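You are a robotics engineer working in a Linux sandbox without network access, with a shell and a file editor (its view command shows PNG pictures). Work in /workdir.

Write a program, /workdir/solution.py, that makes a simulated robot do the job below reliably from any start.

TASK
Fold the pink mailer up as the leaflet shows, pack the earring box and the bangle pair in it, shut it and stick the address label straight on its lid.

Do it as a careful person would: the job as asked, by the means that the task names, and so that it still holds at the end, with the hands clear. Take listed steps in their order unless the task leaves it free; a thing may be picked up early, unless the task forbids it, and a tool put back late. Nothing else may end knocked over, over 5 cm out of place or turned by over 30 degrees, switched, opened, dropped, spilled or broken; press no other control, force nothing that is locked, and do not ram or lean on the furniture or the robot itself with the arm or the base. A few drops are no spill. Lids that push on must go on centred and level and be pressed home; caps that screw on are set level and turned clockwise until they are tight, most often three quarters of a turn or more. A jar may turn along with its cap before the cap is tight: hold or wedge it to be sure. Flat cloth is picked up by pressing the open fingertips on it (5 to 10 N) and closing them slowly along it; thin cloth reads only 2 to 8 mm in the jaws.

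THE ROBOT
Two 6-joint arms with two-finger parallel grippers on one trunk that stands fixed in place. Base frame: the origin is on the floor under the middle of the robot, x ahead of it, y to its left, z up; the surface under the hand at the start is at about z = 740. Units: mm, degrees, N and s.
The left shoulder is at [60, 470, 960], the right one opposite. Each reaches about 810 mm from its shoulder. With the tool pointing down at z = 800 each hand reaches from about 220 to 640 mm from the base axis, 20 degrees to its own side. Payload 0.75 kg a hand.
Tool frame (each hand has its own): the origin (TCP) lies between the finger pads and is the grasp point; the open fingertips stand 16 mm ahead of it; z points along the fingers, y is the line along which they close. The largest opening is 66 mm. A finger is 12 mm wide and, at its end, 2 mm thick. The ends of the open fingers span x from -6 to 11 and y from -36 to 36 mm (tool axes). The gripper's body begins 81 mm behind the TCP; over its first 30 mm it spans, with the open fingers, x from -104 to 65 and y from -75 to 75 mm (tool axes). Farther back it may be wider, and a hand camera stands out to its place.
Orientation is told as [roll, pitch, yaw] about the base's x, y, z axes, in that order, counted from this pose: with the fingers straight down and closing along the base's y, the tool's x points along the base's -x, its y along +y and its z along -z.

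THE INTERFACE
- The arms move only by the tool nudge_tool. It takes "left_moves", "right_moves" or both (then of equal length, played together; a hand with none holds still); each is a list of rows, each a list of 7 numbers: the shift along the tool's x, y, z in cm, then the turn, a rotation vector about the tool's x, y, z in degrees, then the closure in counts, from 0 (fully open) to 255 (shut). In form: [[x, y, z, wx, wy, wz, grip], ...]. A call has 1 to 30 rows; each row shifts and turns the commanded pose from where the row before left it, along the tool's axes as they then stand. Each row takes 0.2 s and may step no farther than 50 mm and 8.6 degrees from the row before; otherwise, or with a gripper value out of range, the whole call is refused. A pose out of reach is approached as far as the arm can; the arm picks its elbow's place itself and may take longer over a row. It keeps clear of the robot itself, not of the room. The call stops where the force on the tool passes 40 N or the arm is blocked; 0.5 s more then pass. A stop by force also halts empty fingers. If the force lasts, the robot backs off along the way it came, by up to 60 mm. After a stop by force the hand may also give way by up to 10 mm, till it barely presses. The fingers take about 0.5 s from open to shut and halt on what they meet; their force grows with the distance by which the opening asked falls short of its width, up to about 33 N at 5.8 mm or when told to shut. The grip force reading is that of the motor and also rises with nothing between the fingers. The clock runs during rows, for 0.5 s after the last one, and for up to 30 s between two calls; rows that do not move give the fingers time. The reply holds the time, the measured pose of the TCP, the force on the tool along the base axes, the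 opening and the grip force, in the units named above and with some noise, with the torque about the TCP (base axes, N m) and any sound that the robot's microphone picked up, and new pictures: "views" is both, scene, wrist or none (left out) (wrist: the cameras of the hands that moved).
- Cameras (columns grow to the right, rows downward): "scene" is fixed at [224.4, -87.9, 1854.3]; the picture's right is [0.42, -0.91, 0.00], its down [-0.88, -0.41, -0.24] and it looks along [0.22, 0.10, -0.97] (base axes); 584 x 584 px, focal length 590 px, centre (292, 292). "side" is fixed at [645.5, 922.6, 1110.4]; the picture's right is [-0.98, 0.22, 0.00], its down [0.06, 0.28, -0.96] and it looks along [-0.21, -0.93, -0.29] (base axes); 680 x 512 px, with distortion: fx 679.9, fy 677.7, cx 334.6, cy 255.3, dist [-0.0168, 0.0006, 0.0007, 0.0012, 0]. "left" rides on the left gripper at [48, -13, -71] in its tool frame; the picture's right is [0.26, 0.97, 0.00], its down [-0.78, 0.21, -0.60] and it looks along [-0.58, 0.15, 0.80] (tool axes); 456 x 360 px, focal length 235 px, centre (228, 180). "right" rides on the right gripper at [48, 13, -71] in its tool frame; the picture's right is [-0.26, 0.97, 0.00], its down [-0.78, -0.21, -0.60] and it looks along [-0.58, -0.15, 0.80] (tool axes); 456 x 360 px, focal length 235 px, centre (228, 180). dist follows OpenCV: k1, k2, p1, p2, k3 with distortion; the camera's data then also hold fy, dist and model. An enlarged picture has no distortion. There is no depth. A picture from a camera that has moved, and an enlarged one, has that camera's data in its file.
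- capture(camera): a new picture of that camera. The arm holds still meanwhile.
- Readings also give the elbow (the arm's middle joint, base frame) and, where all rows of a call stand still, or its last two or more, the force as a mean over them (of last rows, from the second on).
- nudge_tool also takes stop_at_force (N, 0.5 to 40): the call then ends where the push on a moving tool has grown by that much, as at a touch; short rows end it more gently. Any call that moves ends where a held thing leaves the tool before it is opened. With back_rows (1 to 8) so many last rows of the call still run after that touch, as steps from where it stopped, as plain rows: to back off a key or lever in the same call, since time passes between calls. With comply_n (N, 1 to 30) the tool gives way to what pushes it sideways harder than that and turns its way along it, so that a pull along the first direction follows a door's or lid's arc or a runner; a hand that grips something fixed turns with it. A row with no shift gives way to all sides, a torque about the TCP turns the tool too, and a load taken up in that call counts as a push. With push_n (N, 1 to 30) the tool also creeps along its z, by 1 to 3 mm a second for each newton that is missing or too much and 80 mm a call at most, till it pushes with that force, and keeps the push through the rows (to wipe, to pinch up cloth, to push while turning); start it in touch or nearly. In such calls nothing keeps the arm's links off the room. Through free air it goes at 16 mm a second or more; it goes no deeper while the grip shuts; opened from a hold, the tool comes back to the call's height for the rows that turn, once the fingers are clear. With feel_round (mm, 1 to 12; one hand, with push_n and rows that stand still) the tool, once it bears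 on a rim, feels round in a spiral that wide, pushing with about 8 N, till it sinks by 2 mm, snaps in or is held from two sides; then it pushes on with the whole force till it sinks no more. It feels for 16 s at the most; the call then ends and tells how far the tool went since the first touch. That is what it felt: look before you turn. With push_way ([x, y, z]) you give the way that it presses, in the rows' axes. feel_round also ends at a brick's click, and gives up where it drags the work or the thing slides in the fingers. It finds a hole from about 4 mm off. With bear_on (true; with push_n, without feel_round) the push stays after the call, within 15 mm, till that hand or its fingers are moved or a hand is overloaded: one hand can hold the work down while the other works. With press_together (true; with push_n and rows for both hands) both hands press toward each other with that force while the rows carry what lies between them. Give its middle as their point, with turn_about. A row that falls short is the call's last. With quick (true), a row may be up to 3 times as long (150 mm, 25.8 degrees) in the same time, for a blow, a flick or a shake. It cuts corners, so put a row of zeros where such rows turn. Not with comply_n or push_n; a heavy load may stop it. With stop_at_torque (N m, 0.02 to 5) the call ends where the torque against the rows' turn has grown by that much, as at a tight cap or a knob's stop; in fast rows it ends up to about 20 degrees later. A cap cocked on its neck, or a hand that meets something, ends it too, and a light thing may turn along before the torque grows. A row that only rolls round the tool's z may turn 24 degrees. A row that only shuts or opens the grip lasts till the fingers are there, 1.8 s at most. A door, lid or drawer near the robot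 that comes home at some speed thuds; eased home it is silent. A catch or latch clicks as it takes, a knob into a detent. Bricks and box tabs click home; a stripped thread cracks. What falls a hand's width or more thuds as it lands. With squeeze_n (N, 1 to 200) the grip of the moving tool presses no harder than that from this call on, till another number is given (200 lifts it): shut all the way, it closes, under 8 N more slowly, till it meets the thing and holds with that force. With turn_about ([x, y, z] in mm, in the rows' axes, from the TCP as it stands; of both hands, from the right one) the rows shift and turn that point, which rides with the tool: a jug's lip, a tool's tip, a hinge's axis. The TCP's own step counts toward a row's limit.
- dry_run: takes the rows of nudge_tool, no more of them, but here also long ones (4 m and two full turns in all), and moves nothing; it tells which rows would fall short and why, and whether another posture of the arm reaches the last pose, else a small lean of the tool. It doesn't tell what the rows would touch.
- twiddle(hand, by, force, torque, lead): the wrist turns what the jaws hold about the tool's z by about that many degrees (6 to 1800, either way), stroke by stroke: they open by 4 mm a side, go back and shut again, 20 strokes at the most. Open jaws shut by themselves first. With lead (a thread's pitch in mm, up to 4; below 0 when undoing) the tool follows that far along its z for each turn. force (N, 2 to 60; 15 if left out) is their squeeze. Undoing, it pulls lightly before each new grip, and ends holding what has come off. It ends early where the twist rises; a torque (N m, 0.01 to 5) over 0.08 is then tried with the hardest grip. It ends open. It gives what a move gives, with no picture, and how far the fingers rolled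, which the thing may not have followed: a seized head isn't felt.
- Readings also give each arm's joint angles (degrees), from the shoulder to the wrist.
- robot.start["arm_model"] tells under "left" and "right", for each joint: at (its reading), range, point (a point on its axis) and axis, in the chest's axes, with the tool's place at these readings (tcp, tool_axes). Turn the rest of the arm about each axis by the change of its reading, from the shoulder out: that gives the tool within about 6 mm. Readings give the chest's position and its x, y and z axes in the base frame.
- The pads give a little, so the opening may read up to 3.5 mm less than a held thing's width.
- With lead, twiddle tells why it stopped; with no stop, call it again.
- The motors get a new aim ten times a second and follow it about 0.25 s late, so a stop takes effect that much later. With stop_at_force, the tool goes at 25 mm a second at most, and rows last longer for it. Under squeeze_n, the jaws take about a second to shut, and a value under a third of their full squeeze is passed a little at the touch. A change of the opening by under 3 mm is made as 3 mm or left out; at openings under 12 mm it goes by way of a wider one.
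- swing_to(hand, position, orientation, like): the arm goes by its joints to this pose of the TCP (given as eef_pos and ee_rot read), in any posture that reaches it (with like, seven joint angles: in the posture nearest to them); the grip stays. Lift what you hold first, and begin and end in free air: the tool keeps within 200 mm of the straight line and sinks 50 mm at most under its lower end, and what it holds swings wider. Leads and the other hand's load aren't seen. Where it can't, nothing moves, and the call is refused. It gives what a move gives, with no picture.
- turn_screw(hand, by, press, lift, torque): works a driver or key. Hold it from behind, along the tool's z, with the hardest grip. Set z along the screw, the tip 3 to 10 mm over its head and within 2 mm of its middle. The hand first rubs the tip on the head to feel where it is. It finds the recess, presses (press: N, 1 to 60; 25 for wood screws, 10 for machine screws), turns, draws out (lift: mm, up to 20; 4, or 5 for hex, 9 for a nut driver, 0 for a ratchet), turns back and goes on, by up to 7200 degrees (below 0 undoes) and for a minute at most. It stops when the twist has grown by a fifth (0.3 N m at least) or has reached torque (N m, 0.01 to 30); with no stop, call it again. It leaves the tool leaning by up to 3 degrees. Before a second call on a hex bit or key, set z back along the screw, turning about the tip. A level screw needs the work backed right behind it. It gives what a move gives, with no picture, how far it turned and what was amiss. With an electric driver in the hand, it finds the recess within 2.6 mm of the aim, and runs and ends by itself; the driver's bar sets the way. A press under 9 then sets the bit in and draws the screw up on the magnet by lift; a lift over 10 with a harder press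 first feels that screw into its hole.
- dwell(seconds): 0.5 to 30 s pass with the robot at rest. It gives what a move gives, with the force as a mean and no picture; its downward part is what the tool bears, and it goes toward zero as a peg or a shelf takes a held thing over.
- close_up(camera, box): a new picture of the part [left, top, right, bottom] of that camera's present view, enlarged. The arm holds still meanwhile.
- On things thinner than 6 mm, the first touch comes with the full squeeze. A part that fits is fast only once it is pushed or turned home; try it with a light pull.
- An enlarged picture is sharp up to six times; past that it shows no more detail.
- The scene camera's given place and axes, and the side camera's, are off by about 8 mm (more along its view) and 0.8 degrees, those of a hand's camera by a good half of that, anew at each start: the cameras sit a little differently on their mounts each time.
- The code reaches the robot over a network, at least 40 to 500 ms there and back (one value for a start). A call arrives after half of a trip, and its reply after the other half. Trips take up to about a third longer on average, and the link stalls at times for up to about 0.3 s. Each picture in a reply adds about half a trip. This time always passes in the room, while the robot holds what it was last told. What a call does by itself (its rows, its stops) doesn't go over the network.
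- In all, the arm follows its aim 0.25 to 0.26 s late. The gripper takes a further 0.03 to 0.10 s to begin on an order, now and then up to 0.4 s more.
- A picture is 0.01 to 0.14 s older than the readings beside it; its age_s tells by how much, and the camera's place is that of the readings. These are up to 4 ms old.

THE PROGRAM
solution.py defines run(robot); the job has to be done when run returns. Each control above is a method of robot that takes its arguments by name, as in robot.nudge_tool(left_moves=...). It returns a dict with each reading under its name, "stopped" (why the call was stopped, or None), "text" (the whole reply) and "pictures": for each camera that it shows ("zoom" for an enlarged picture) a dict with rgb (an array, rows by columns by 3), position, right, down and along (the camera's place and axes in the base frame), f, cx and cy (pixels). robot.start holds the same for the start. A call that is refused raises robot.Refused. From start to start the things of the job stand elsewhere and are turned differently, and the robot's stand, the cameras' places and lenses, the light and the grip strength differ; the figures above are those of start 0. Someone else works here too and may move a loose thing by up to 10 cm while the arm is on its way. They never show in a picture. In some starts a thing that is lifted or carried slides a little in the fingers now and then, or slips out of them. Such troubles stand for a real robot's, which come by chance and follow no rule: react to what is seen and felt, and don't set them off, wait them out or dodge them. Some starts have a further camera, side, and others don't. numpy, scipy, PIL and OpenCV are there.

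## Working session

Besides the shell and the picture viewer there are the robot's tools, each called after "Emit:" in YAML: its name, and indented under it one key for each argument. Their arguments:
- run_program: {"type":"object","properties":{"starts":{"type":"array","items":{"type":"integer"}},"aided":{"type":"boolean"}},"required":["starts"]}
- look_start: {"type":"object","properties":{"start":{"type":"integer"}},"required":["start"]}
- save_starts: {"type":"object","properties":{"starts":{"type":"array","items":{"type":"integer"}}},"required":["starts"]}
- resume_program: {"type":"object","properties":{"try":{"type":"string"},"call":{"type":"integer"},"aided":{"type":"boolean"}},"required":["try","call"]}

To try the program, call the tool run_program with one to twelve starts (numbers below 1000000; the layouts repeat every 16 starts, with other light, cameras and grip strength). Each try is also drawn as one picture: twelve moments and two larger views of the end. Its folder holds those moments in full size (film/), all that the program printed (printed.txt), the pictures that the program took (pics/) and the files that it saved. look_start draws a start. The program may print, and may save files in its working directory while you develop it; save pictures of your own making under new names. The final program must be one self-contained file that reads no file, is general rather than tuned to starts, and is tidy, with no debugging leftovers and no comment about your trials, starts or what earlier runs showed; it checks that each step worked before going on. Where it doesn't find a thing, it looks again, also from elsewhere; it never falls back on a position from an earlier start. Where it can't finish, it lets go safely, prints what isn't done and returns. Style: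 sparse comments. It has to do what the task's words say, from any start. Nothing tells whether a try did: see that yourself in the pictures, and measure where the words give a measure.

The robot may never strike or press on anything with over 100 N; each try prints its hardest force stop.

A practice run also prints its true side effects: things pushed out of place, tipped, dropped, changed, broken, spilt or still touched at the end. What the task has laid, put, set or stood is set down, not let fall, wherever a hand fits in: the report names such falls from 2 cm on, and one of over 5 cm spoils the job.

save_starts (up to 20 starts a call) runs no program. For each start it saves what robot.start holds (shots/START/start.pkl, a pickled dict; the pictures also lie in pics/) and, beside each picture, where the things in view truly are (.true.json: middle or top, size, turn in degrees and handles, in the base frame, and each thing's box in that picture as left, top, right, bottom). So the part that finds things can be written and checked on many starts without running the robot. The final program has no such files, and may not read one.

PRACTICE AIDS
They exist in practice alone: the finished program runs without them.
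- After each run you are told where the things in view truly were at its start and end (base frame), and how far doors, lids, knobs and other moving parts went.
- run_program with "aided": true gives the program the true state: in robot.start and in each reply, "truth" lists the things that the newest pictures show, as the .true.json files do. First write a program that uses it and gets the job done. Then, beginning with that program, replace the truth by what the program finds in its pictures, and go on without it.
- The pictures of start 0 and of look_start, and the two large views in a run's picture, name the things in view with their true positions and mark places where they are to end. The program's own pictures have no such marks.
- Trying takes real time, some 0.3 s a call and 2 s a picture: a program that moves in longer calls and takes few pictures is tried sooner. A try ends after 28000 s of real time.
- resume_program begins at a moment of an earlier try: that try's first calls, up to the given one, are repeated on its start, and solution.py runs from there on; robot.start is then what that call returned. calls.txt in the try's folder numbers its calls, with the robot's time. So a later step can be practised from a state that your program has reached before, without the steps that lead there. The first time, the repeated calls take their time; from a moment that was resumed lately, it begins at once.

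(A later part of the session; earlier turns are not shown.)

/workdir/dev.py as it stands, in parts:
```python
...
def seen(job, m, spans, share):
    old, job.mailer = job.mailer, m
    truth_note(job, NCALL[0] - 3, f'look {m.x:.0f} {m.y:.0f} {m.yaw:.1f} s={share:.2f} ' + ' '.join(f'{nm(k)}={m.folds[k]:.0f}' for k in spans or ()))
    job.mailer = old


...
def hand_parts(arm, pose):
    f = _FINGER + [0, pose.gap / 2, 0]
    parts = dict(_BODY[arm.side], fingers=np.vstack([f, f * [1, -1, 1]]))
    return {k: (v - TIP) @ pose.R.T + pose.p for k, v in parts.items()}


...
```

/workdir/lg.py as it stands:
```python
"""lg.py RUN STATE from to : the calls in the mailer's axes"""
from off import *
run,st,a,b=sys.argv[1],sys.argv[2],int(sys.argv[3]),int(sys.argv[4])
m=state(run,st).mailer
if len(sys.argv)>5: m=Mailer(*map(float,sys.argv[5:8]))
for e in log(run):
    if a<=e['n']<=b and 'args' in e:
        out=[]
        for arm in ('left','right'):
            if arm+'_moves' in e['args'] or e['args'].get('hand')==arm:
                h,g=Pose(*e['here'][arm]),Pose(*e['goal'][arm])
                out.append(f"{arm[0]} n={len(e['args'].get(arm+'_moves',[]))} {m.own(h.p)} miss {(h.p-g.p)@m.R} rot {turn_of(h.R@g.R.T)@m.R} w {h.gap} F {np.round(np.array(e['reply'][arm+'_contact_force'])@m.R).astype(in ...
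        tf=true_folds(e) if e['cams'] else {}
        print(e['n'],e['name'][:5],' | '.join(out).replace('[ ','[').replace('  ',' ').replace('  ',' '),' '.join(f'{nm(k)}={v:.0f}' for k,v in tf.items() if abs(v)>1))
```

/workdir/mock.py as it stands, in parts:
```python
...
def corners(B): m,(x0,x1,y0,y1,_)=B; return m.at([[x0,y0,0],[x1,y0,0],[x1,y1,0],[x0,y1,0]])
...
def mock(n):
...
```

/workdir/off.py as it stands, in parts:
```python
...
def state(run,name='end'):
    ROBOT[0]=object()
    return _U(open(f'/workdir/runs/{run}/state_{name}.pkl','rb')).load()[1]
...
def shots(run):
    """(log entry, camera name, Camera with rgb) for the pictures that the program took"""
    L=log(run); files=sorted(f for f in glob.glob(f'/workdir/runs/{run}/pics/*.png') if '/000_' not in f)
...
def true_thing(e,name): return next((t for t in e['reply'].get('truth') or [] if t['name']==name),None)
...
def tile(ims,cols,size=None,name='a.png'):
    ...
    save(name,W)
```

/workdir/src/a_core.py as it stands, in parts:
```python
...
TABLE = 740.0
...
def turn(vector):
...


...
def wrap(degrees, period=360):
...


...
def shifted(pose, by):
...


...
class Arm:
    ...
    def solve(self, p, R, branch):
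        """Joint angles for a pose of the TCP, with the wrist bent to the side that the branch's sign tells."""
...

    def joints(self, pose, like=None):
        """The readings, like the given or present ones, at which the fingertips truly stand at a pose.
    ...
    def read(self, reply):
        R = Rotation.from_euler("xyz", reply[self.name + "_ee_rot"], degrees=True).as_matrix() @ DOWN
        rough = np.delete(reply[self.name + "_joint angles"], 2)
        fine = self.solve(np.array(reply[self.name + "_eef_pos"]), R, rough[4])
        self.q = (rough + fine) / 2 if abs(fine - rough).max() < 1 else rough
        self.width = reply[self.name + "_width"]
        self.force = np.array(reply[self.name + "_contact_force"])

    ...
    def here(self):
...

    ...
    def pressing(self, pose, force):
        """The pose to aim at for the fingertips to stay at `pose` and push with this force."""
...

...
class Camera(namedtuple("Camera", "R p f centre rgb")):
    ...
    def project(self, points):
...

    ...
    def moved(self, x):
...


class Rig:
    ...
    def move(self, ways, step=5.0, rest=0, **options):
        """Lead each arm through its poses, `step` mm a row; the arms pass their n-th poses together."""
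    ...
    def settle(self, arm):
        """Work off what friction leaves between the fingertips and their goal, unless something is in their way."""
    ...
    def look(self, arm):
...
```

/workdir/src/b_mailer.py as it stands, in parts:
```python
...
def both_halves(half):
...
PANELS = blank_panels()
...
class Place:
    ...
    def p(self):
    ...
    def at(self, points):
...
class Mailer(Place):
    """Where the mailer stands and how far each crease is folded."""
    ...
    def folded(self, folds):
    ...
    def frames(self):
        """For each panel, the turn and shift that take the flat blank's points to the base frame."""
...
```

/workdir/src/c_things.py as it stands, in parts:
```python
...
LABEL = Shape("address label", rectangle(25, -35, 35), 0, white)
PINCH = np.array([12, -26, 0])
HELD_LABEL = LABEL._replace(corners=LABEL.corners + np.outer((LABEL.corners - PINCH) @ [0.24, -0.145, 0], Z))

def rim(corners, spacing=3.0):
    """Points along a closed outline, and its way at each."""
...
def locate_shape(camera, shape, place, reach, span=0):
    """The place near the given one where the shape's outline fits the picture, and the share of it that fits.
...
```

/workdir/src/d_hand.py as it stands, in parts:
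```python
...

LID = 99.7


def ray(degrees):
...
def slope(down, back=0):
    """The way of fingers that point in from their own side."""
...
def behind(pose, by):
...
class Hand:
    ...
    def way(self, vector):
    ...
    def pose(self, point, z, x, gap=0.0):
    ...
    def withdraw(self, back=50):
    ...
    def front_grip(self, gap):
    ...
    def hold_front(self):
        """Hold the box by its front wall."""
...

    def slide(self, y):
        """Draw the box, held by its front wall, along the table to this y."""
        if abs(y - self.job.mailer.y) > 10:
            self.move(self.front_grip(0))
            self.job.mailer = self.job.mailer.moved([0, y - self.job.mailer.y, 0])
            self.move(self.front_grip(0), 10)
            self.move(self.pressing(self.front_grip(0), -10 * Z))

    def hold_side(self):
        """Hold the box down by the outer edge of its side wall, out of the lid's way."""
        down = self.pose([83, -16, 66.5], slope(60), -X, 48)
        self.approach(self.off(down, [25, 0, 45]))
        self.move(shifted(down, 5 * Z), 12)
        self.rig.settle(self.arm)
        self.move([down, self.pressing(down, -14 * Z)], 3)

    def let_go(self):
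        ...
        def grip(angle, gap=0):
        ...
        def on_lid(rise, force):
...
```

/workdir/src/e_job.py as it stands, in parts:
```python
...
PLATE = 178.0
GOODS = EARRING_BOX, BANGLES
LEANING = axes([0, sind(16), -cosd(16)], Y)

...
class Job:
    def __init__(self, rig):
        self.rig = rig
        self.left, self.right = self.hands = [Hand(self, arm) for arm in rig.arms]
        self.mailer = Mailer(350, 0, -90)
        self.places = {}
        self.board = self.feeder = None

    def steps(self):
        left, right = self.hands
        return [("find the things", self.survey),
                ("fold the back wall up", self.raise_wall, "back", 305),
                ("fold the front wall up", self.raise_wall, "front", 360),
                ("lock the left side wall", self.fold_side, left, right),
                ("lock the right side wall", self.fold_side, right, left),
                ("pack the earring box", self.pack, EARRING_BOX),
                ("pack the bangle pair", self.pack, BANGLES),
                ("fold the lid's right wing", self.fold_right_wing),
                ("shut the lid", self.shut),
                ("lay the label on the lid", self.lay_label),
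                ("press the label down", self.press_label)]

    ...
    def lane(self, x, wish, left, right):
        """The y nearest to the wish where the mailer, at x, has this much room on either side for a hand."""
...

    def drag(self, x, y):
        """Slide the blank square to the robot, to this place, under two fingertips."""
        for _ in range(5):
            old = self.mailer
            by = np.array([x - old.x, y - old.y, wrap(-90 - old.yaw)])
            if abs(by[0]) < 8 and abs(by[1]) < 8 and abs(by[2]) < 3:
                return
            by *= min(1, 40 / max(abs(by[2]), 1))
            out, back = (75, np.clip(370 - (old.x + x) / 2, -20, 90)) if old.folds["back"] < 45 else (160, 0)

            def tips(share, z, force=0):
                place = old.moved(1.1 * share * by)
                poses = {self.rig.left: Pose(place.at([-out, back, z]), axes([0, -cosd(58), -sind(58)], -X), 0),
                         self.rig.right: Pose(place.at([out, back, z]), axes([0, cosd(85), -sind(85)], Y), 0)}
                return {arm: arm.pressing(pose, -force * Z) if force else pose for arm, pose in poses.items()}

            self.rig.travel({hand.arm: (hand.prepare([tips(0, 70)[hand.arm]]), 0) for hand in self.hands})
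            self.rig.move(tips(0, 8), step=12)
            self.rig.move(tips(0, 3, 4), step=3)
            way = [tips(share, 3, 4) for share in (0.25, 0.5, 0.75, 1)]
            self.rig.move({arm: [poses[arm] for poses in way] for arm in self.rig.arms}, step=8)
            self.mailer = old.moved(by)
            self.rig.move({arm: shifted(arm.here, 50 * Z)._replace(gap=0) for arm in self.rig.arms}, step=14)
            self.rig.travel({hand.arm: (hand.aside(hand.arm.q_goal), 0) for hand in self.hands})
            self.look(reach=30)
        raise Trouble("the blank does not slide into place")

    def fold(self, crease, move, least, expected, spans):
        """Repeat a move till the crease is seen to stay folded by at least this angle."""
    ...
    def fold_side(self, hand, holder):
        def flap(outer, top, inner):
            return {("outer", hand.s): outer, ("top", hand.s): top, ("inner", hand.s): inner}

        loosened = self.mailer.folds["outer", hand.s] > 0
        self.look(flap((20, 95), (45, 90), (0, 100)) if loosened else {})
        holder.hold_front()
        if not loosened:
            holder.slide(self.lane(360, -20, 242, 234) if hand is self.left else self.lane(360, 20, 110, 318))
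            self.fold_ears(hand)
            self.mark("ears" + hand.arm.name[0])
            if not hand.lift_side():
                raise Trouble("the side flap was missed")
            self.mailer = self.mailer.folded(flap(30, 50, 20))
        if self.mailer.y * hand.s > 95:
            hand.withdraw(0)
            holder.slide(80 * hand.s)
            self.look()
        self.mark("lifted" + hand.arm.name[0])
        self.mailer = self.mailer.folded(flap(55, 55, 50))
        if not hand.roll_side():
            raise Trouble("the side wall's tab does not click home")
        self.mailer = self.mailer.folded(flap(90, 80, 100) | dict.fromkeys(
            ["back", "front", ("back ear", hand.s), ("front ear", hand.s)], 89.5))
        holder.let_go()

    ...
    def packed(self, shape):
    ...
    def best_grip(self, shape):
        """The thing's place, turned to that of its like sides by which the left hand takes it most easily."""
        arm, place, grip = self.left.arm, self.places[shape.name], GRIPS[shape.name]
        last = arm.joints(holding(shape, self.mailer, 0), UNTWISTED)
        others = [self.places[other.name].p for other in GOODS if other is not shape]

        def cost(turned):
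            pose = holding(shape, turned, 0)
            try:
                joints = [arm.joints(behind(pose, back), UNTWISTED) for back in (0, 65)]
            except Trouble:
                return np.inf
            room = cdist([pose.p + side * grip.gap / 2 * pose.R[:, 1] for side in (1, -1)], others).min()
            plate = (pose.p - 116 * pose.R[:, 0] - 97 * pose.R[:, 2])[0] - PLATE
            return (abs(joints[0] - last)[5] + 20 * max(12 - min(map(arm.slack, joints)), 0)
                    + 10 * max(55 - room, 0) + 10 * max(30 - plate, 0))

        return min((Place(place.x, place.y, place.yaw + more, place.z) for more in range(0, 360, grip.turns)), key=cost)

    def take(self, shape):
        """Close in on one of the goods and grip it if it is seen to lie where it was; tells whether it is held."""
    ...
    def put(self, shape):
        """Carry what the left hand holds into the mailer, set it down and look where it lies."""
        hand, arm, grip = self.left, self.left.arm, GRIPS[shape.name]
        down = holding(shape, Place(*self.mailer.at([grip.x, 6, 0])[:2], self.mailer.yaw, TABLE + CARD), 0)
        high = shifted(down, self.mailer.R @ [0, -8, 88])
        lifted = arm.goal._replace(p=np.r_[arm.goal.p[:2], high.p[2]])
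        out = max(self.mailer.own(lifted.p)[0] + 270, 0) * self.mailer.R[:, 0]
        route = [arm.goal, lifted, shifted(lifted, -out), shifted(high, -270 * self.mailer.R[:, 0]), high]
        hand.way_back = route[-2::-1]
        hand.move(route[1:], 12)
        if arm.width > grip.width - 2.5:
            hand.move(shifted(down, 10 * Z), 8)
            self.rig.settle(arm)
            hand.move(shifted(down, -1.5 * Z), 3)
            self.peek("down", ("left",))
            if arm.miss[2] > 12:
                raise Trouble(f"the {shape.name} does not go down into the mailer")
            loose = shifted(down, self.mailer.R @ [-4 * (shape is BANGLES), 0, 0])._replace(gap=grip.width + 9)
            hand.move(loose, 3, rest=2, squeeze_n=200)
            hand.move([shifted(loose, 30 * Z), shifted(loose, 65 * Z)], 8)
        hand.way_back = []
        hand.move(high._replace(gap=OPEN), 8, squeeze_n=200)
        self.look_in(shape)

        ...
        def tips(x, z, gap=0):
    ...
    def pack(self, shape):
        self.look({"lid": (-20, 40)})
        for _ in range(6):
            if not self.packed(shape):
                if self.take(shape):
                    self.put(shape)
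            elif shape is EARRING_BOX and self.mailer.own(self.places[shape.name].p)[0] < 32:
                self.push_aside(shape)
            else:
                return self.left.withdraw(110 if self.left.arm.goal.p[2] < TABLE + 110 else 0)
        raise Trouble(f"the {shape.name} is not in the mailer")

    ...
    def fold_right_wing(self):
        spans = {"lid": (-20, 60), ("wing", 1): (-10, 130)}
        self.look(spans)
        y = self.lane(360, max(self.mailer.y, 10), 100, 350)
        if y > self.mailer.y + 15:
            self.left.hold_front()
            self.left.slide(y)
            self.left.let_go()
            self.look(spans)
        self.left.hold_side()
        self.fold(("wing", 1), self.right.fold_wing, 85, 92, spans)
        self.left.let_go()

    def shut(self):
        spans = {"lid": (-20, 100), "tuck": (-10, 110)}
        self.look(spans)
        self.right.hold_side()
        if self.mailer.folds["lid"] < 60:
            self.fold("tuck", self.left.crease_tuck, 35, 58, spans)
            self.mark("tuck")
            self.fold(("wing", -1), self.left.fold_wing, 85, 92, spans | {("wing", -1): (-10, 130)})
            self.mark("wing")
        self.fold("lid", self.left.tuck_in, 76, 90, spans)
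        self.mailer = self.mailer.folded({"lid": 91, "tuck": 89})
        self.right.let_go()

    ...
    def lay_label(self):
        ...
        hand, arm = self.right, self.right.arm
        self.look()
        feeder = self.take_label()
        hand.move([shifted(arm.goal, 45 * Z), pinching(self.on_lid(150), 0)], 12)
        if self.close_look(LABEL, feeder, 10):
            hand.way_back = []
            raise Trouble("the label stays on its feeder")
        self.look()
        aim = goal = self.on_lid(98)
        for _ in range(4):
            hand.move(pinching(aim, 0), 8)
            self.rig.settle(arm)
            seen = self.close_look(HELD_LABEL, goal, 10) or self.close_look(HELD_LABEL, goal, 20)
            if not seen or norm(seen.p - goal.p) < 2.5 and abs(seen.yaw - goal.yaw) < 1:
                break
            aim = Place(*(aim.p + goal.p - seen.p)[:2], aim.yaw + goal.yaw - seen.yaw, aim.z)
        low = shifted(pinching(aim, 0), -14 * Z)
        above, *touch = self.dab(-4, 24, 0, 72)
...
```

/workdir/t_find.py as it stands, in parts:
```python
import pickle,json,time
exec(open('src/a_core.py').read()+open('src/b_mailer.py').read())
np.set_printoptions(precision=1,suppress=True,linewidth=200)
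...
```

```bash
cd /workdir && ls runs/057_start3/pics | grep png | tail -22 | tr '\n' ' '; cat off.py; python3 lg.py 057_start3 s9 446 482 | cut -c1-220
```

```text
460_zoom.png 461_scene.png 473_zoom.png 474_scene.png 487_zoom.png 488_scene.png 491_zoom.png 492_scene.png 495_scene.png 498_zoom.png 507_zoom.png 508_zoom.png 509_scene.png 513_zoom.png 517_zoom.png 529_zoom.png 530_scene.png 539_zoom.png 540_scene.png 549_zoom.png 550_scene.png 551_zoom.png import glob,json
exec(''.join(open(f).read() for f in sorted(glob.glob('/workdir/src/[a-y]_*.py')))+open('/workdir/dev.py').read())
from PIL import Image
def state(run,name='end'):
    ROBOT[0]=object()
    return _U(open(f'/workdir/runs/{run}/state_{name}.pkl','rb')).load()[1]
def log(run): return pickle.load(open(f'/workdir/runs/{run}/log.pkl','rb'))
def shots(run):
    """(log entry, camera name, Camera with rgb) for the pictures that the program took"""
    L=log(run); files=sorted(f for f in glob.glob(f'/workdir/runs/{run}/pics/*.png') if '/000_' not in f)
    out=[(e,c,Camera(*v)) for e in L if 'cams' in e for c,v in e['cams'].items()]
    files=files[len(files)-len(out):]
    return [(e,c,cam._replace(rgb=np.array(Image.open(f).convert('RGB')))) for (e,c,cam),f in zip(out,files)]
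def save(name,rgb): Image.fromarray(np.uint8(np.clip(np.nan_to_num(rgb),0,255))).save(name)
KEY={'front wall':'front','back wall':'back','lid':'lid','tuck flap':'tuck'}
for _n,_s in (('left',-1),('right',1)):
    for _a,_b in [('outer wall','outer'),('wall top','top'),('inner wall','inner'),('front ear','front ear'),('back ear','back ear'),('lid wing','wing')]: KEY[f'{_n} {_a}']=(_b,_s)
def true_folds(e): return {KEY[t['name'][12:]]:t['now'] for t in e['reply'].get('truth') or [] if t['name'][12:] in KEY and 'now' in t}
def true_thing(e,name): return next((t for t in e['reply'].get('truth') or [] if t['name']==name),None)
def nm(k): return {'front':'F','back':'B'}.get(k,k) if isinstance(k,str) else ('R' if k[1]>0 else 'L')+''.join(w[0] for w in k[0].split())
def draw(cam,m,fit=(),k=1):
    im=cv2.resize(cam.rgb,None,fx=k,fy=k); sh=m.showing(cam.p); px=cam.project(m.edges(cam.p)[0])*k
    for i in np.flatnonzero(sh): cv2.circle(im,tuple(np.int32((px[i]-.5)*8)),10,(0,255,0) if i in fit else (0,0,255),-1,cv2.LINE_AA,3)
    return im
def tile(ims,cols,size=None,name='a.png'):
    if size: ims=[cv2.resize(i,None,fx=size/max(i.shape),fy=size/max(i.shape),interpolation=cv2.INTER_AREA) for i in ims]
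    h=max(i.shape[0] for i in ims); w=max(i.shape[1] for i in ims); W=np.zeros((h*((len(ims)-1)//cols+1),w*cols,3),np.uint8)
    for n,i in enumerate(ims): W[h*(n//cols):h*(n//cols)+i.shape[0],w*(n%cols):w*(n%cols)+i.shape[1]]=i
    save(name,W)
446 captu  Rt=85 Ro=90 Rbe=90 Ri=94 Rw=92 Rfe=90 lid=92 B=91 tuck=88
447 nudge r n=23 [455.6 -82.7 191.5] miss [0.5 -1.3 0.2] rot [-0.1 -0.1 -0.3] w 65.5 F [0 1 -1] 
448 nudge r n=7 [599.1 -52.7 279.8] miss [0.8 -1.7 -0.2] rot [-0.3 -0.3 0.6] w 65.5 F [-1 0 -1] 
449 captu  Lt=81 Lbe=90 Lo=90 Li=98 Lw=92
450 nudge r n=13 [484.1 83.5 153.9] miss [0.5 -2.3 3. ] rot [0.2 0.4 0.3] w 25.4 F [0 1 1] 
451 nudge r n=7 [479.4 86.9 88.4] miss [0.7 0.4 3.7] rot [-0. 0.8 -0.1] w 25.4 F [-2 -2 1] 
452 close  Rbe=90 Rt=85 Ro=90 Lt=81 Ri=94 Lbe=90 Rfe=90 Rw=92 Lo=90
453 nudge r n=4 [459.9 89.8 83.9] miss [0.2 0.1 4. ] rot [0.2 0.5 0.1] w 25.4 F [1 0 0] 
454 nudge r n=2 [459.2 89.9 80.2] miss [-0.5 0.3 0.3] rot [0.2 0.2 -0.1] w 25.4 F [0 1 2] 
455 nudge r n=4 [440.1 92.9 74.9] miss [-0.4 0.2 -0.1] rot [0.3 0.3 -0.1] w 25.4 F [0 1 1] 
456 nudge r n=6 [440.2 92.3 74.4] miss [-0.3 -0.4 -0.6] rot [-0. 0.2 -0. ] w 0.0 F [1 -1 4] 
457 nudge r n=7 [439.8 79.9 77.2] miss [-1.1 -0.7 -0.8] rot [-0.1 0.1 0.2] w 0.0 F [1 2 -3] 
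458 nudge r n=11 [440.6 63.3 104.4] miss [-0.9 0.7 -0.6] rot [0.2 0.1 0.1] w 0.0 F [-1 2 -3] 
459 nudge r n=30 [138.1 -4.7 148.6] miss [104.6 21.5 -1.4] rot [-0.1 -0.1 0.8] w 0.0 F [2 -1 1] 
460 nudge r n=9 [33.3 -26.9 147.8] miss [-0.3 -0.8 -2.2] rot [-0.2 -0.3 -0. ] w 0.0 F [2 -2 0] 
461 close  Rt=85 lid=92 Rw=92 Ri=94 Rfe=90 Ro=90 tuck=88 F=89 Rbe=90 B=91 Lt=81
462 close  Rt=85 lid=92 Rw=92 Ri=94 Rfe=90 Ro=90 tuck=88 F=89 Rbe=90 B=91 Lt=81
463 captu  Rt=85 lid=92 Rw=92 Ri=94 Rfe=90 Ro=90 tuck=88 F=89 Rbe=90 B=91 Lt=81
464 nudge r n=7 [31.4 -28.5 96.2] miss [-2.2 -2.3 -1.8] rot [-0.3 -0. 0.4] w 0.0 F [2 -1 2] 
465 nudge r n=2 [32.4 -24.6 98.7] miss [-1.2 1.6 0.7] rot [0.2 -0. -0.3] w 0.0 F [-3 1 -2] 
466 nudge r n=2 [34.5 -26.6 97.1] miss [0.9 -0.4 -0.9] rot [-0. -0.2 -0.1] w 0.0 F [-2 2 -3] 
467 close  Rt=85 lid=92 Rw=92 Ri=94 Rfe=90 Ro=90 tuck=88 F=89 Rbe=90 B=91 Lt=81
468 nudge r n=1 [30.8 -30.1 97.4] miss [0.6 -0.8 -0.6] rot [0. -0.1 0.3] w 0.0 F [-1 1 -3] 
469 nudge r n=2 [30.7 -28. 98.6] miss [0.4 1.4 0.6] rot [-0.1 0.1 -0.2] w 0.0 F [1 0 -2] 
470 nudge r n=2 [30.5 -28. 98.8] miss [0.3 1.4 0.8] rot [-0.1 0.1 -0.2] w 0.0 F [1 -1 -1] 
471 close  Rt=85 lid=92 Rw=92 Rfe=90 Ri=94 Ro=90 tuck=88 F=89 Rbe=90 B=91 Lt=81
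472 nudge l n=30 [-405.3 110.2 187.4] miss [-21.8 9.3 3.2] rot [-2.9 -15.9 63. ] w 0.0 F [0 -1 0] 
473 nudge l n=9 [-386.2 96.1 185. ] miss [-2.7 -4.7 0.8] rot [-0.2 -0.2 0.9] w 0.0 F [0 0 -1] 
474 nudge l n=15 [18.4 22.1 144.3] miss [0.8 -1.8 1.3] rot [-0.4 -0.2 0.2] w 0.0 F [-3 -1 1] 
475 nudge l n=6 [18.2 22. 84.4] miss [0.6 -1.8 1.4] rot [-0.2 -0.3 -0.2] w 0.0 F [0 0 0] | r n=6 [31.3 -29.5 83.5] miss [1. -0.2 -0.5] rot [-0.1 -0.1 -0.5] w 0.0 F [2 -1 2] 
476 nudge l n=13 [18.5 22.7 65.7] miss [6.4 2.6 10.4] rot [0.7 -1.6 0.2] w 0.0 F [1 1 10] | r n=13 [32.5 -27.6 81.5] miss [2.2 -0.2 0.5] rot [0.3 0. 0. ] w 0.0 F [3 -2 2] 
477 nudge r n=4 [31.2 -28. 87. ] miss [1. -0.6 -0. ] rot [0.1 0.1 -0.1] w 14.5 F [-2 1 -2] 
478 nudge r n=13 [53.6 -32.8 93.2] miss [-0.4 -0.4 0.1] rot [-0.3 0. 0.1] w 14.5 F [-2 2 -2] 
479 nudge r n=2 [83. -37.1 100.4] miss [0.6 1.5 0.1] rot [-0.1 -0. -0.2] w 14.5 F [-2 0 -2] 
480 nudge r n=13 [257.2 112.6 474.8] miss [-2.1 -0.6 -5. ] rot [-0. -0.1 0.1] w 14.5 F [0 0 -2] 
481 nudge l n=4 [-5.8 21.5 114.3] miss [-0.6 0.6 1.5] rot [-0.1 -0.1 0.6] w 0.0 F [2 2 -1] 
482 nudge l n=14 [-384.5 115.7 190.3] miss [-0.9 -0.6 0.9] rot [-0.2 -0.2 0.2] w 0.0 F [-1 2 0] 
```

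```bash
cd /workdir && cat > t20.py <<'E'
from off import *
ims=[]
for run in ('057_start3','056_start0'):
    job=state(run,'s10')
    for e,c,cam in shots(run):
        l=true_thing(e,'address label')
        if c=='zoom' and l and 820<l['centre'][2]<850 and abs(l['centre'][1]-job.mailer.y)<60:
            goal=job.on_lid(98); seen,s=locate_shape(cam,HELD_LABEL,goal,10)
            print(run,e['n'],l,seen.p,seen.yaw,s)
            im=cam.rgb.copy(); px=cam.project(seen.at(HELD_LABEL.corners)); cv2.polylines(im,[np.int32(px*8)],True,(0,255,0),1,cv2.LINE_AA,3); ims.append(im)
ims.append(shots('057_start3')[-1][2].rgb)
tile(ims,2,560)
E
python3 t20.py
```

```text
057_start3 467 {'name': 'address label', 'centre': [310.0, 67.0, 833.0], 'size': [50.0, 70.0, 0.0], 'yaw': -87.0, 'tilt': 18, 'foot_top_z': [824.0, 843.0]} [304.4  65.8 838. ] -86.02717420100939 0.5625
057_start3 471 {'name': 'address label', 'centre': [308.0, 70.0, 835.0], 'size': [50.0, 70.0, 0.0], 'yaw': -89.0, 'tilt': 18, 'foot_top_z': [826.0, 844.0]} [302.6  69.1 838. ] -87.21844408003312 0.5625
056_start0 474 {'name': 'address label', 'centre': [366.0, 80.0, 832.0], 'size': [50.0, 70.0, 0.0], 'yaw': -88.0, 'tilt': 18, 'foot_top_z': [823.0, 842.0]} [365.4  77.6 838. ] -88.20097124680709 0.6625
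```

View /workdir/a.png

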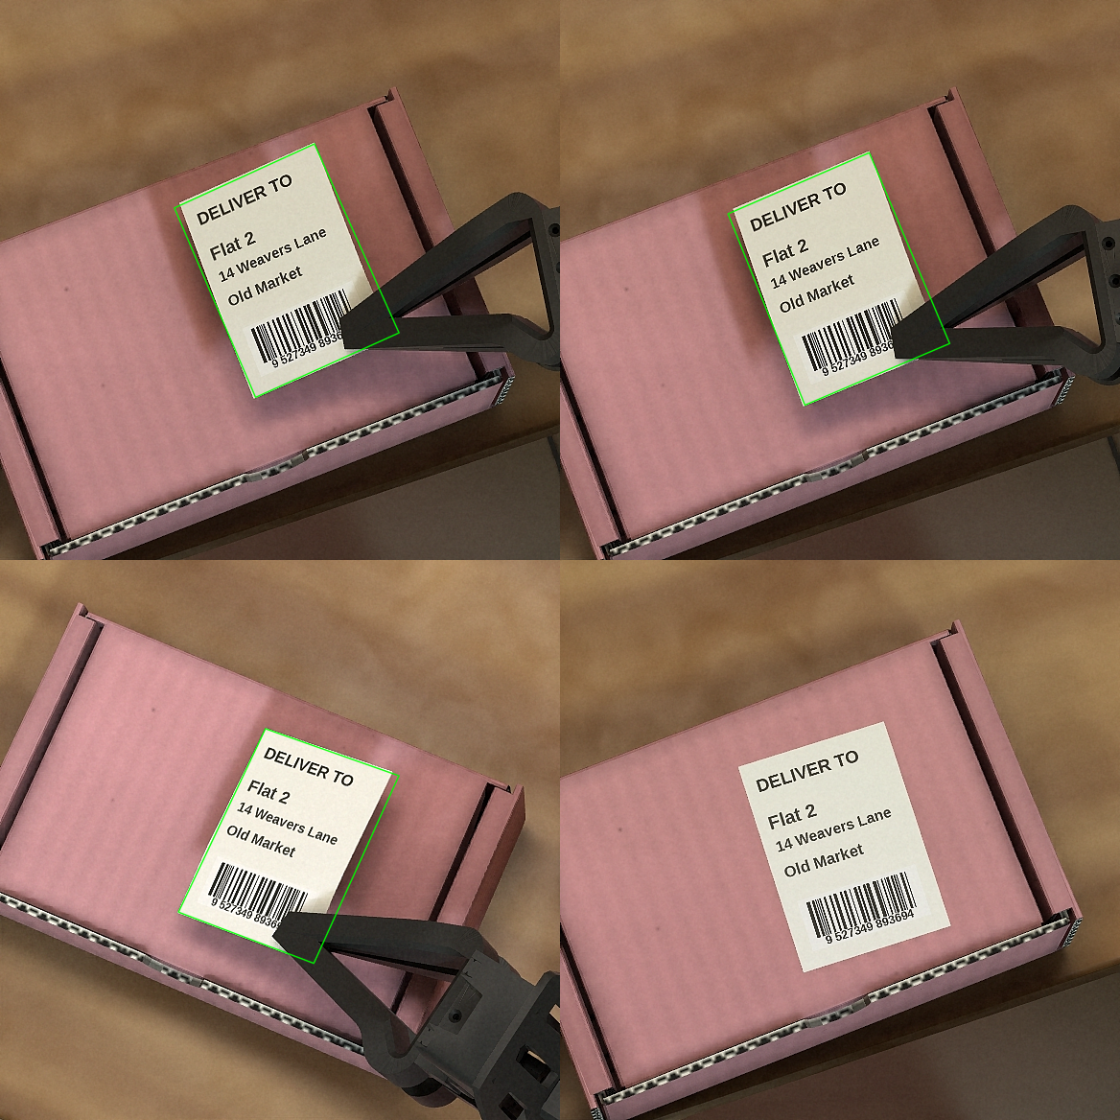

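```bash
cd /workdir && for r in $(grep -l 'tacked' runs/*/notes.txt); do echo $r; grep -E 'close address|tacked|look' $r | grep -B3 -A2 tacked | sed -E 's/T: .*LABEL/LABEL/; s/size.*\|/|/' | cut -c1-210; done
```

```text
runs/045_start4/notes.txt
416 tacked L [20.3 18.6 63.2] miss [6.4 1.7 8.9] w 0.0 F [-1 -1 10] | R [37.3 -19.2 83.3] miss [2.6 3.9 0.3] w 0.0 F [3 -2 4] 
runs/056_start0/notes.txt
469 close address label [0. 0. 0.] 0.0 s=0.00
471 look 366 101 -89.0 s=0.45 LABEL [366.0, 81.0, 885.0] [19.6 0.1 145. ] yaw -88.0 tilt 18 z [876.0, 895.0] | [-1.4 0.4 1. ] 1 0
474 close address label [1. -0.6 0. ] 0.8 s=0.66
479 tacked L [18.7 22.2 66.6] miss [5.8 2.8 12.4] w 0.0 F [-3 -1 17] | R [33.7 -22.2 82.6] miss [-0.3 1.8 1.6] w 0.0 F [6 -4 3] ['stops so far: 1, the hardest at 40 N']
487 look 363 105 -88.6 s=0.42 LABEL [363.0, 82.0, 804.0] [22.9 -0.9 64. ] yaw -88.0 tilt 3 z [802.0, 806.0] | [-1.1 -0.3 1. ] 1 0
497 look 363 105 -88.6 s=0.42 LABEL [363.0, 82.0, 804.0] [22.8 -0.9 64. ] yaw -88.0 tilt 3 z [802.0, 806.0] | [-1.2 -0.3 1. ] 1 0
runs/057_start3/notes.txt
463 look 300 91 -87.1 s=0.40 LABEL [310.0, 68.0, 884.0] [23. 8.7 144. ] yaw -87.0 tilt 18 z [874.0, 893.0] | [0.8 5.8 1. ] 0 0
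467 close address label [2.9 3. 0. ] 1.1 s=0.56
471 close address label [-0.5 1.4 0. ] -0.1 s=0.56
476 tacked L [18.9 22.8 65.7] miss [6.4 2.6 10.4] w 0.0 F [1 1 10] | R [32.9 -27.4 81.5] miss [2.2 -0.2 0.5] w 0.0 F [3 -2 2] 
484 look 299 92 -86.9 s=0.42 LABEL [303.0, 71.0, 804.0] [21.1 3.3 64. ] yaw -91.0 tilt 3 z [802.0, 806.0] | [-0.8 6.5 1. ] -0 0
494 look 298 92 -86.9 s=0.41 LABEL [302.0, 71.0, 804.0] [21.2 2.4 64. ] yaw -91.0 tilt 3 z [802.0, 806.0] | [-0.7 5.6 1. ] -0 0
```

```bash
cd /workdir && cat > t21.py <<'E'
from off import *
ims=[]
def tilted(a,b,droop=0):
    R=turn([-b,-a,0])
    return LABEL._replace(corners=(LABEL.corners-PINCH)@R.T+PINCH)
for run in ('057_start3','056_start0'):
    job=state(run,'s10')
    for e,c,cam in shots(run):
        l=true_thing(e,'address label')
        if c=='zoom' and l and 820<l['centre'][2]<850 and abs(l['centre'][1]-job.mailer.y)<60:
            goal=job.on_lid(98)
            print(run,e['n'],l['yaw'],round(job.mailer.yaw,1))
            for a,b in ((14,8),(16,8),(18,8),(20,8),(16,11),(18,5),(20,5)):
                sh=tilted(a,b); seen,s=locate_shape(cam,sh,goal,10); print('   ',a,b,seen.p,round(seen.yaw,1),round(s,2),np.round(sh.corners[:,2]))
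            sh=tilted(17,8); seen,s=locate_shape(cam,sh,goal,10)
            im=cam.rgb.copy(); px=cam.project(seen.at(sh.corners)); cv2.polylines(im,[np.int32(px*8-4)],True,(0,255,0),1,cv2.LINE_AA,3); ims.append(im)
tile(ims,2,560)
E
python3 t21.py; grep -E 'LABEL|tacked' runs/04[3-8]*/notes.txt | sed -E 's/T: .*LABEL/LABEL/; s/size.*\|/|/' | cut -c1-200 | tail -30
```

```text
057_start3 467 -87.0 -87.1
    14 8 [304.8  66.8 838. ] -86.3 0.69 [ -8.   4.  -5. -17.]
    16 8 [304.9  67.1 838. ] -86.6 0.74 [ -9.   5.  -5. -19.]
    18 8 [304.9  67.3 838. ] -86.9 0.77 [-10.   5.  -4. -20.]
    20 8 [305.   67.6 838. ] -87.2 0.81 [-11.   6.  -4. -21.]
    16 11 [305.5  67.1 838. ] -86.0 0.58 [ -8.   5.  -8. -22.]
    18 5 [304.4  67.3 838. ] -87.5 0.9 [-11.   5.  -1. -17.]
    20 5 [304.5  67.5 838. ] -87.6 0.9 [-12.   5.  -1. -18.]
057_start3 471 -89.0 -87.1
    14 8 [303.   70.1 838. ] -87.6 0.71 [ -8.   4.  -5. -17.]
    16 8 [303.1  70.4 838. ] -87.8 0.81 [ -9.   5.  -5. -19.]
    18 8 [303.2  70.6 838. ] -88.1 0.78 [-10.   5.  -4. -20.]
    20 8 [303.3  70.9 838. ] -88.3 0.81 [-11.   6.  -4. -21.]
    16 11 [303.8  70.4 838. ] -87.3 0.59 [ -8.   5.  -8. -22.]
    18 5 [302.6  70.6 838. ] -88.7 0.9 [-11.   5.  -1. -17.]
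    20 5 [302.7  70.8 838. ] -88.8 0.9 [-12.   5.  -1. -18.]
056_start0 474 -88.0 -89.0
    14 8 [365.8  79.6 838. ] -86.9 0.63 [ -8.   4.  -5. -17.]
    16 8 [365.8  80.1 838. ] -87.5 0.79 [ -9.   5.  -5. -19.]
    18 8 [365.9  80.5 838. ] -88.0 0.85 [-10.   5.  -4. -20.]
    20 8 [366.   80.9 838. ] -88.0 0.82 [-11.   6.  -4. -21.]
    16 11 [366.3  80.5 838. ] -86.5 0.68 [ -8.   5.  -8. -22.]
    18 5 [365.4  80.1 838. ] -88.9 0.91 [-11.   5.  -1. -17.]
    20 5 [365.5  80.3 838. ] -89.4 0.91 [-12.   5.  -1. -18.]
runs/044_start4/notes.txt:385  truth: Lfe=90 Li=99 Lw=94 Lo=90 Lt=80 lid=92 Rfe=90 Ri=98 Rw=94 Ro=90 Rt=81 LABEL [310.0, -379.0, 815.0] [411.3 -41.9 75. ] yaw -73.0 tilt 0 z [815.0, 816.0] | [-6.3 -3.
runs/044_start4/notes.txt:389  truth: Li=99 Lw=94 Lo=90 Lt=80 lid=92 Ri=98 Rw=94 Ro=90 Rt=81 LABEL [310.0, -379.0, 817.0] [411.3 -41.9 77. ] yaw -73.0 tilt 1 z [815.0, 819.0] | [-6.3 -3.6 1. ] 1 0
runs/044_start4/notes.txt:393  truth: Li=99 Lw=94 Lo=90 Lt=80 lid=92 Ri=98 Rw=94 Ro=90 Rt=81 LABEL [298.0, -382.0, 819.0] [414.7 -53.7 79. ] yaw -73.0 tilt 9 z [815.0, 824.0] | [-6.3 -3.6 1. ] 1 0
runs/044_start4/notes.txt:397  truth: Li=99 Lw=94 Lo=90 Lt=80 lid=92 Ri=98 Rw=94 Ro=90 Rt=81 LABEL [282.0, -389.0, 839.0] [422.3 -69.5 99. ] yaw -73.0 tilt 14 z [831.0, 847.0] | [-6.3 -3.6 1. ] 1 0
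runs/044_start4/notes.txt:402  truth: B=91 F=89 Li=99 Lw=94 Lt=80 lid=92 Rfe=90 Ri=98 Rw=94 Ro=90 Rt=81 tuck=88 LABEL [360.0, 13.0, 850.0] [17.8 -5.8 110. ] yaw -92.0 tilt 14 z [842.0, 859.0] | [-6.3 
runs/045_start4/notes.txt:406  truth: B=91 F=89 Li=99 Lw=94 Lo=90 Lt=80 lid=92 Ri=98 Rw=94 Ro=90 Rt=81 tuck=88 LABEL [360.0, 14.0, 829.0] [16.8 -5.8 89. ] yaw -91.0 tilt 15 z [821.0, 837.0] | [-6.3 -3
runs/045_start4/notes.txt:408  truth: B=91 F=89 Li=99 Lw=94 Lo=90 Lt=80 lid=92 Ri=98 Rw=94 Ro=90 Rt=81 tuck=88 LABEL [363.0, 14.0, 829.0] [16.7 -2.8 89. ] yaw -90.0 tilt 15 z [821.0, 837.0] | [-6.3 -3
runs/045_start4/notes.txt:415  truth: B=91 F=89 Li=99 Lw=94 Lt=80 lid=92 Rfe=90 Ri=98 Rw=94 Ro=90 Rt=81 tuck=88 LABEL [363.0, 13.0, 816.0] [17.7 -2.8 76. ] yaw -90.0 tilt 15 z [808.0, 824.0] | [-6.3 -
runs/045_start4/notes.txt:416 tacked L [20.3 18.6 63.2] miss [6.4 1.7 8.9] w 0.0 F [-1 -1 10] | R [37.3 -19.2 83.3] miss [2.6 3.9 0.3] w 0.0 F [3 -2 4] 
runs/045_start4/notes.txt:419  truth: B=91 F=89 Li=99 Lw=94 Lt=80 lid=92 Rfe=90 Ri=98 Rw=94 Ro=90 Rt=81 tuck=88 LABEL [363.0, 12.0, 814.0] [18.7 -2.7 74. ] yaw -91.0 tilt 43 z [804.0, 824.0] | [-6.3 -
runs/045_start4/notes.txt:423  truth: B=91 F=89 Li=99 Lw=94 Lt=80 lid=92 Rfe=90 Ri=98 Rw=94 Ro=90 Rt=82 tuck=88 LABEL [364.0, 12.0, 818.0] [18.7 -1.7 78. ] yaw -92.0 tilt 28 z [804.0, 831.0] | [-6.3 -
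runs/045_start4/notes.txt:427  truth: B=91 F=89 Li=99 Lw=94 Lt=80 lid=92 Rfe=90 Ri=98 Rw=94 Ro=90 Rt=82 tuck=88 LABEL [360.0, 12.0, 805.0] [18.8 -5.7 65. ] yaw -92.0 tilt 4 z [804.0, 807.0] | [-6.3 -3
runs/045_start4/notes.txt:444  truth: B=91 F=89 Lfe=90 Li=99 Lw=94 Lo=90 Lt=80 lid=92 tuck=88 LABEL [353.0, 23.0, 804.0] [ 8.1 -13.1 64. ] yaw -92.0 tilt 3 z [802.0, 806.0] | [-16.1 -10. 1. ] 1 0
```

```bash
cd /workdir && cp -r src src_bak_057 && python3 - <<'E'
def sub(p,a,b):
    s=open(p).read(); assert s.count(a)==1,(p,a,s.count(a)); open(p,'w').write(s.replace(a,b))
A,C,D,E='src/a_core.py','src/c_things.py','src/d_hand.py','src/e_job.py'
sub(A,'''        rough = np.delete(reply[self.name + "_joint angles"], 2)
        fine = self.solve(np.array(reply[self.name + "_eef_pos"]), R, rough[4])
        self.q = (rough + fine) / 2 if abs(fine - rough).max() < 1 else rough
''','''        self.q = np.delete(reply[self.name + "_joint angles"], 2)
        with suppress(Trouble):
            fine = self.solve(np.array(reply[self.name + "_eef_pos"]), R, self.q[4])
            if abs(fine - self.q).max() < 1:
                self.q = (self.q + fine) / 2
''')
sub(C,'''HELD_LABEL = LABEL._replace(corners=LABEL.corners + np.outer((LABEL.corners - PINCH) @ [0.24, -0.145, 0], Z))''',
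'''HELD_LABEL = LABEL._replace(corners=PINCH + (LABEL.corners - PINCH) @ turn([-5, -18, 0]).T)''')
sub(D,'''    def slide(self, y):
        """Draw the box, held by its front wall, along the table to this y."""
        if abs(y - self.job.mailer.y) > 10:
            self.move(self.front_grip(0))
            self.job.mailer = self.job.mailer.moved([0, y - self.job.mailer.y, 0])
''','''    def slide(self, y):
        """Draw the box, held by its front wall, along the table till it stands square at this y."""
        if not self.job.stands_at(y):
            self.move(self.front_grip(0))
            self.job.mailer = Mailer(BENCH, y, SQUARE, self.job.mailer.folds)
''')
sub(D,'''LID = 99.7
''','''LID = 99.7
BENCH, SQUARE = 360, -90
''')
sub(D,'''        """Hold the box down by the outer edge of its side wall, out of the lid's way."""
        down = self.pose([83, -16, 66.5], slope(60), -X, 48)''','''        """Hold the box down by the outer edge of its side wall, out of the lid's way; the rear finger bears."""
        down = self.pose([83, -16, 68], slope(62, -6), -X, 58)''')
sub(D,'self.pressing(down, -14 * Z)','self.pressing(down, -16 * Z)')
sub(E,'''    def drag(self, x, y):''','''    def stands_at(self, y):
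        return abs(self.mailer.x - BENCH) < 15 and abs(self.mailer.y - y) < 12 and abs(self.mailer.yaw - SQUARE) < 5

    def set_square(self, hand, y, spans):
        if not self.stands_at(y):
            hand.hold_front()
            hand.slide(y)
            hand.let_go()
            self.look(spans)

    def drag(self, x, y):''')
sub(E,'wrap(-90 - old.yaw)','wrap(SQUARE - old.yaw)')
sub(E,'self.mailer = Mailer(350, 0, -90)','self.mailer = Mailer(BENCH, 0, SQUARE)')
sub(E,'''        for _ in range(5):
            old = self.mailer''','''        for count in range(5):
            old = self.mailer''')
sub(E,'''            if abs(by[0]) < 8 and abs(by[1]) < 8 and abs(by[2]) < 3:''','''            if (abs(by) < np.array([8, 8, 3]) * (1 + count / 6)).all():''')
sub(E,'place = old.moved(1.1 * share * by)','place = old.moved(share * by)')
sub(E,'''            self.mailer = old.moved(by)
''','''            for _ in range(2):
                self.rig.move({arm: shifted(arm.goal, (pose.p - arm.here.p) * [1, 1, 0]) for arm, pose in tips(1, 3).items()})
            self.mailer = old.moved(by)
''')
sub(E,'self.raise_wall, "front", 360)','self.raise_wall, "front", BENCH)')
sub(E,'self.lane(360, -20, 242, 234) if hand is self.left else self.lane(360, 20, 110, 318)','self.lane(BENCH, -20, 242, 234) if hand is self.left else self.lane(BENCH, 20, 110, 318)')
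sub(E,'''        y = self.lane(360, max(self.mailer.y, 10), 100, 350)
        if y > self.mailer.y + 15:
            self.left.hold_front()
            self.left.slide(y)
            self.left.let_go()
            self.look(spans)
''','''        self.set_square(self.left, self.lane(BENCH, np.clip(self.mailer.y, 10, 90), 100, 350), spans)
''')
sub(E,'''        spans = {"lid": (-20, 100), "tuck": (-10, 110)}
        self.look(spans)
        self.right.hold_side()
''','''        spans = {"lid": (-20, 100), "tuck": (-10, 110), ("wing", -1): (-10, 130)}
        if self.look(spans)["wing", -1] < 30:
            self.set_square(self.left, np.clip(self.mailer.y, 0, 120), spans)
        self.right.hold_side()
''')
sub(E,'''85, 92, spans | {("wing", -1): (-10, 130)})''','''85, 92, spans)''')
sub(E,'''        self.fold("lid", self.left.tuck_in, 76, 90, spans)''','''        self.fold("lid", self.left.tuck_in, 76, 90, {name: spans[name] for name in ("lid", "tuck")})''')
sub(E,'''            plate = (pose.p - 116 * pose.R[:, 0] - 97 * pose.R[:, 2])[0] - PLATE
            return (abs(joints[0] - last)[5] + 20 * max(12 - min(map(arm.slack, joints)), 0)
                    + 10 * max(55 - room, 0) + 10 * max(30 - plate, 0))''','''            body = np.vstack([behind(pose, back).p + HAND_OUTLINE @ pose.R.T for back in (0, 65)])
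            return (abs(joints[0] - last)[5] + 20 * max(12 - min(map(arm.slack, joints)), 0) + 10 * max(55 - room, 0)
                    + 10 * max(30 + PLATE - body[:, 0].min(), 0) + 10 * max(30 - cdist(body[:, :2], lid[:, :2]).min(), 0))''')
sub(E,'''        others = [self.places''','''        lid = self.mailer.at(np.linspace((-126, 55, 0), (126, 55, 0), 26))
        others = [self.places''')
sub(E,'''LEANING = axes''','''HAND_OUTLINE = rim(np.array([(x, y, -97) for y, x in both_halves([(22, -116), (75, -38), (75, 38), (25, 65)])]), 10)[0]
LEANING = axes''')
sub(E,'''        if arm.width > grip.width - 2.5:
            hand.move(shifted(down, 10 * Z), 8)
            self.rig.settle(arm)
''','''        if arm.width > grip.width - 2.5:
            hand.move(shifted(down, 14 * Z), 8)
        if arm.width > grip.width - 2.5:
            self.rig.settle(arm)
''')
sub(E,'''        self.look({"lid": (-20, 40)})
        for _ in range(6):
            if not self.packed(shape):
                if self.take(shape):''','''        spans = {"lid": (-20, 40)}
        self.look(spans)
        for _ in range(6):
            if not self.packed(shape):
                y = self.lane(BENCH, self.mailer.y, 170, 135)
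                if not self.stands_at(y):
                    self.left.withdraw(110 if self.left.arm.goal.p[2] < TABLE + 110 else 0)
                    self.set_square(self.right, y, spans)
                if self.take(shape):''')
sub(E,'''        aim = goal = self.on_lid(98)
''','''        aim = goal = self.on_lid(98)
''')
E
grep -n "withdraw(110" src/*.py
cat > t22.py <<'E'
from mock import *
from scipy.spatial import cKDTree
job=mock(0); job.mailer=Mailer(360,10,-90); L,R=job.hands
def surf(m,names):
    out=[]
    for (n,(*_,o)),Rm,p in zip(PANELS.items(),*m.frames()):
        if n in names:
            g=np.array([(x,y) for x in np.arange(o[:,0].min(),o[:,0].max()+.1,2) for y in np.arange(o[:,1].min(),o[:,1].max()+.1,2) if cv2.pointPolygonTest(np.float32(o),(float(x),float(y)),False)>=0])
            out.append(np.c_[g,np.full(len(g),1.45)]@Rm.T+p)
    return np.vstack(out)
for sl,b,g,y in ((60,0,48,-16),(62,-6,58,-16),(64,-7,58,-16),(62,-6,58,-19),(66,-8,58,-18)):
    out=[]
    for h,folds in ((L,{}),(R,{('wing',1):92}),(R,{('wing',1):92,'lid':45}),(R,{('wing',1):92,'lid':70})):
        m=job.mailer.folded({'back':90,**folds}); T=cKDTree(surf(m,['lid','tuck',('wing',1),('wing',-1)]))
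        P=hand_parts(h.arm,h.pose([83,y,68],slope(sl,b),-X,g)); out.append({k:round(T.query(v)[0].min()) for k,v in P.items() if k in('rail','fingers','cam','d405')})
    print(sl,b,g,y,out)
E
python3 t22.py
```

```text
src/e_job.py:224:        self.right.withdraw(110)
src/e_job.py:298:            hand.withdraw(110)
src/e_job.py:349:            self.left.withdraw(110)
src/e_job.py:371:                    self.left.withdraw(110 if self.left.arm.goal.p[2] < TABLE + 110 else 0)
src/e_job.py:378:                return self.left.withdraw(110 if self.left.arm.goal.p[2] < TABLE + 110 else 0)
60 0 48 -16 [{'rail': 15, 'd405': 73, 'cam': 43, 'fingers': 17}, {'rail': 31, 'd405': 103, 'cam': 21, 'fingers': 12}, {'rail': 36, 'd405': 103, 'cam': 25, 'fingers': 7}, {'rail': 67, 'd405': 117, 'cam': 66, 'fingers': 7}]
62 -6 58 -16 [{'rail': 13, 'd405': 68, 'cam': 37, 'fingers': 7}, {'rail': 27, 'd405': 100, 'cam': 17, 'fingers': 10}, {'rail': 33, 'd405': 101, 'cam': 27, 'fingers': 7}, {'rail': 69, 'd405': 116, 'cam': 67, 'fingers': 7}]
64 -7 58 -16 [{'rail': 13, 'd405': 67, 'cam': 36, 'fingers': 7}, {'rail': 23, 'd405': 97, 'cam': 15, 'fingers': 10}, {'rail': 30, 'd405': 99, 'cam': 26, 'fingers': 7}, {'rail': 68, 'd405': 115, 'cam': 66, 'fingers': 6}]
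62 -6 58 -19 [{'rail': 12, 'd405': 70, 'cam': 40, 'fingers': 10}, {'rail': 26, 'd405': 100, 'cam': 18, 'fingers': 11}, {'rail': 33, 'd405': 101, 'cam': 25, 'fingers': 7}, {'rail': 69, 'd405': 116, 'cam': 66, 'fingers': 7}]
66 -8 58 -18 [{'rail': 12, 'd405': 67, 'cam': 37, 'fingers': 9}, {'rail': 19, 'd405': 94, 'cam': 14, 'fingers': 10}, {'rail': 27, 'd405': 96, 'cam': 24, 'fingers': 7}, {'rail': 67, 'd405': 114, 'cam': 65, 'fingers': 6}]
```

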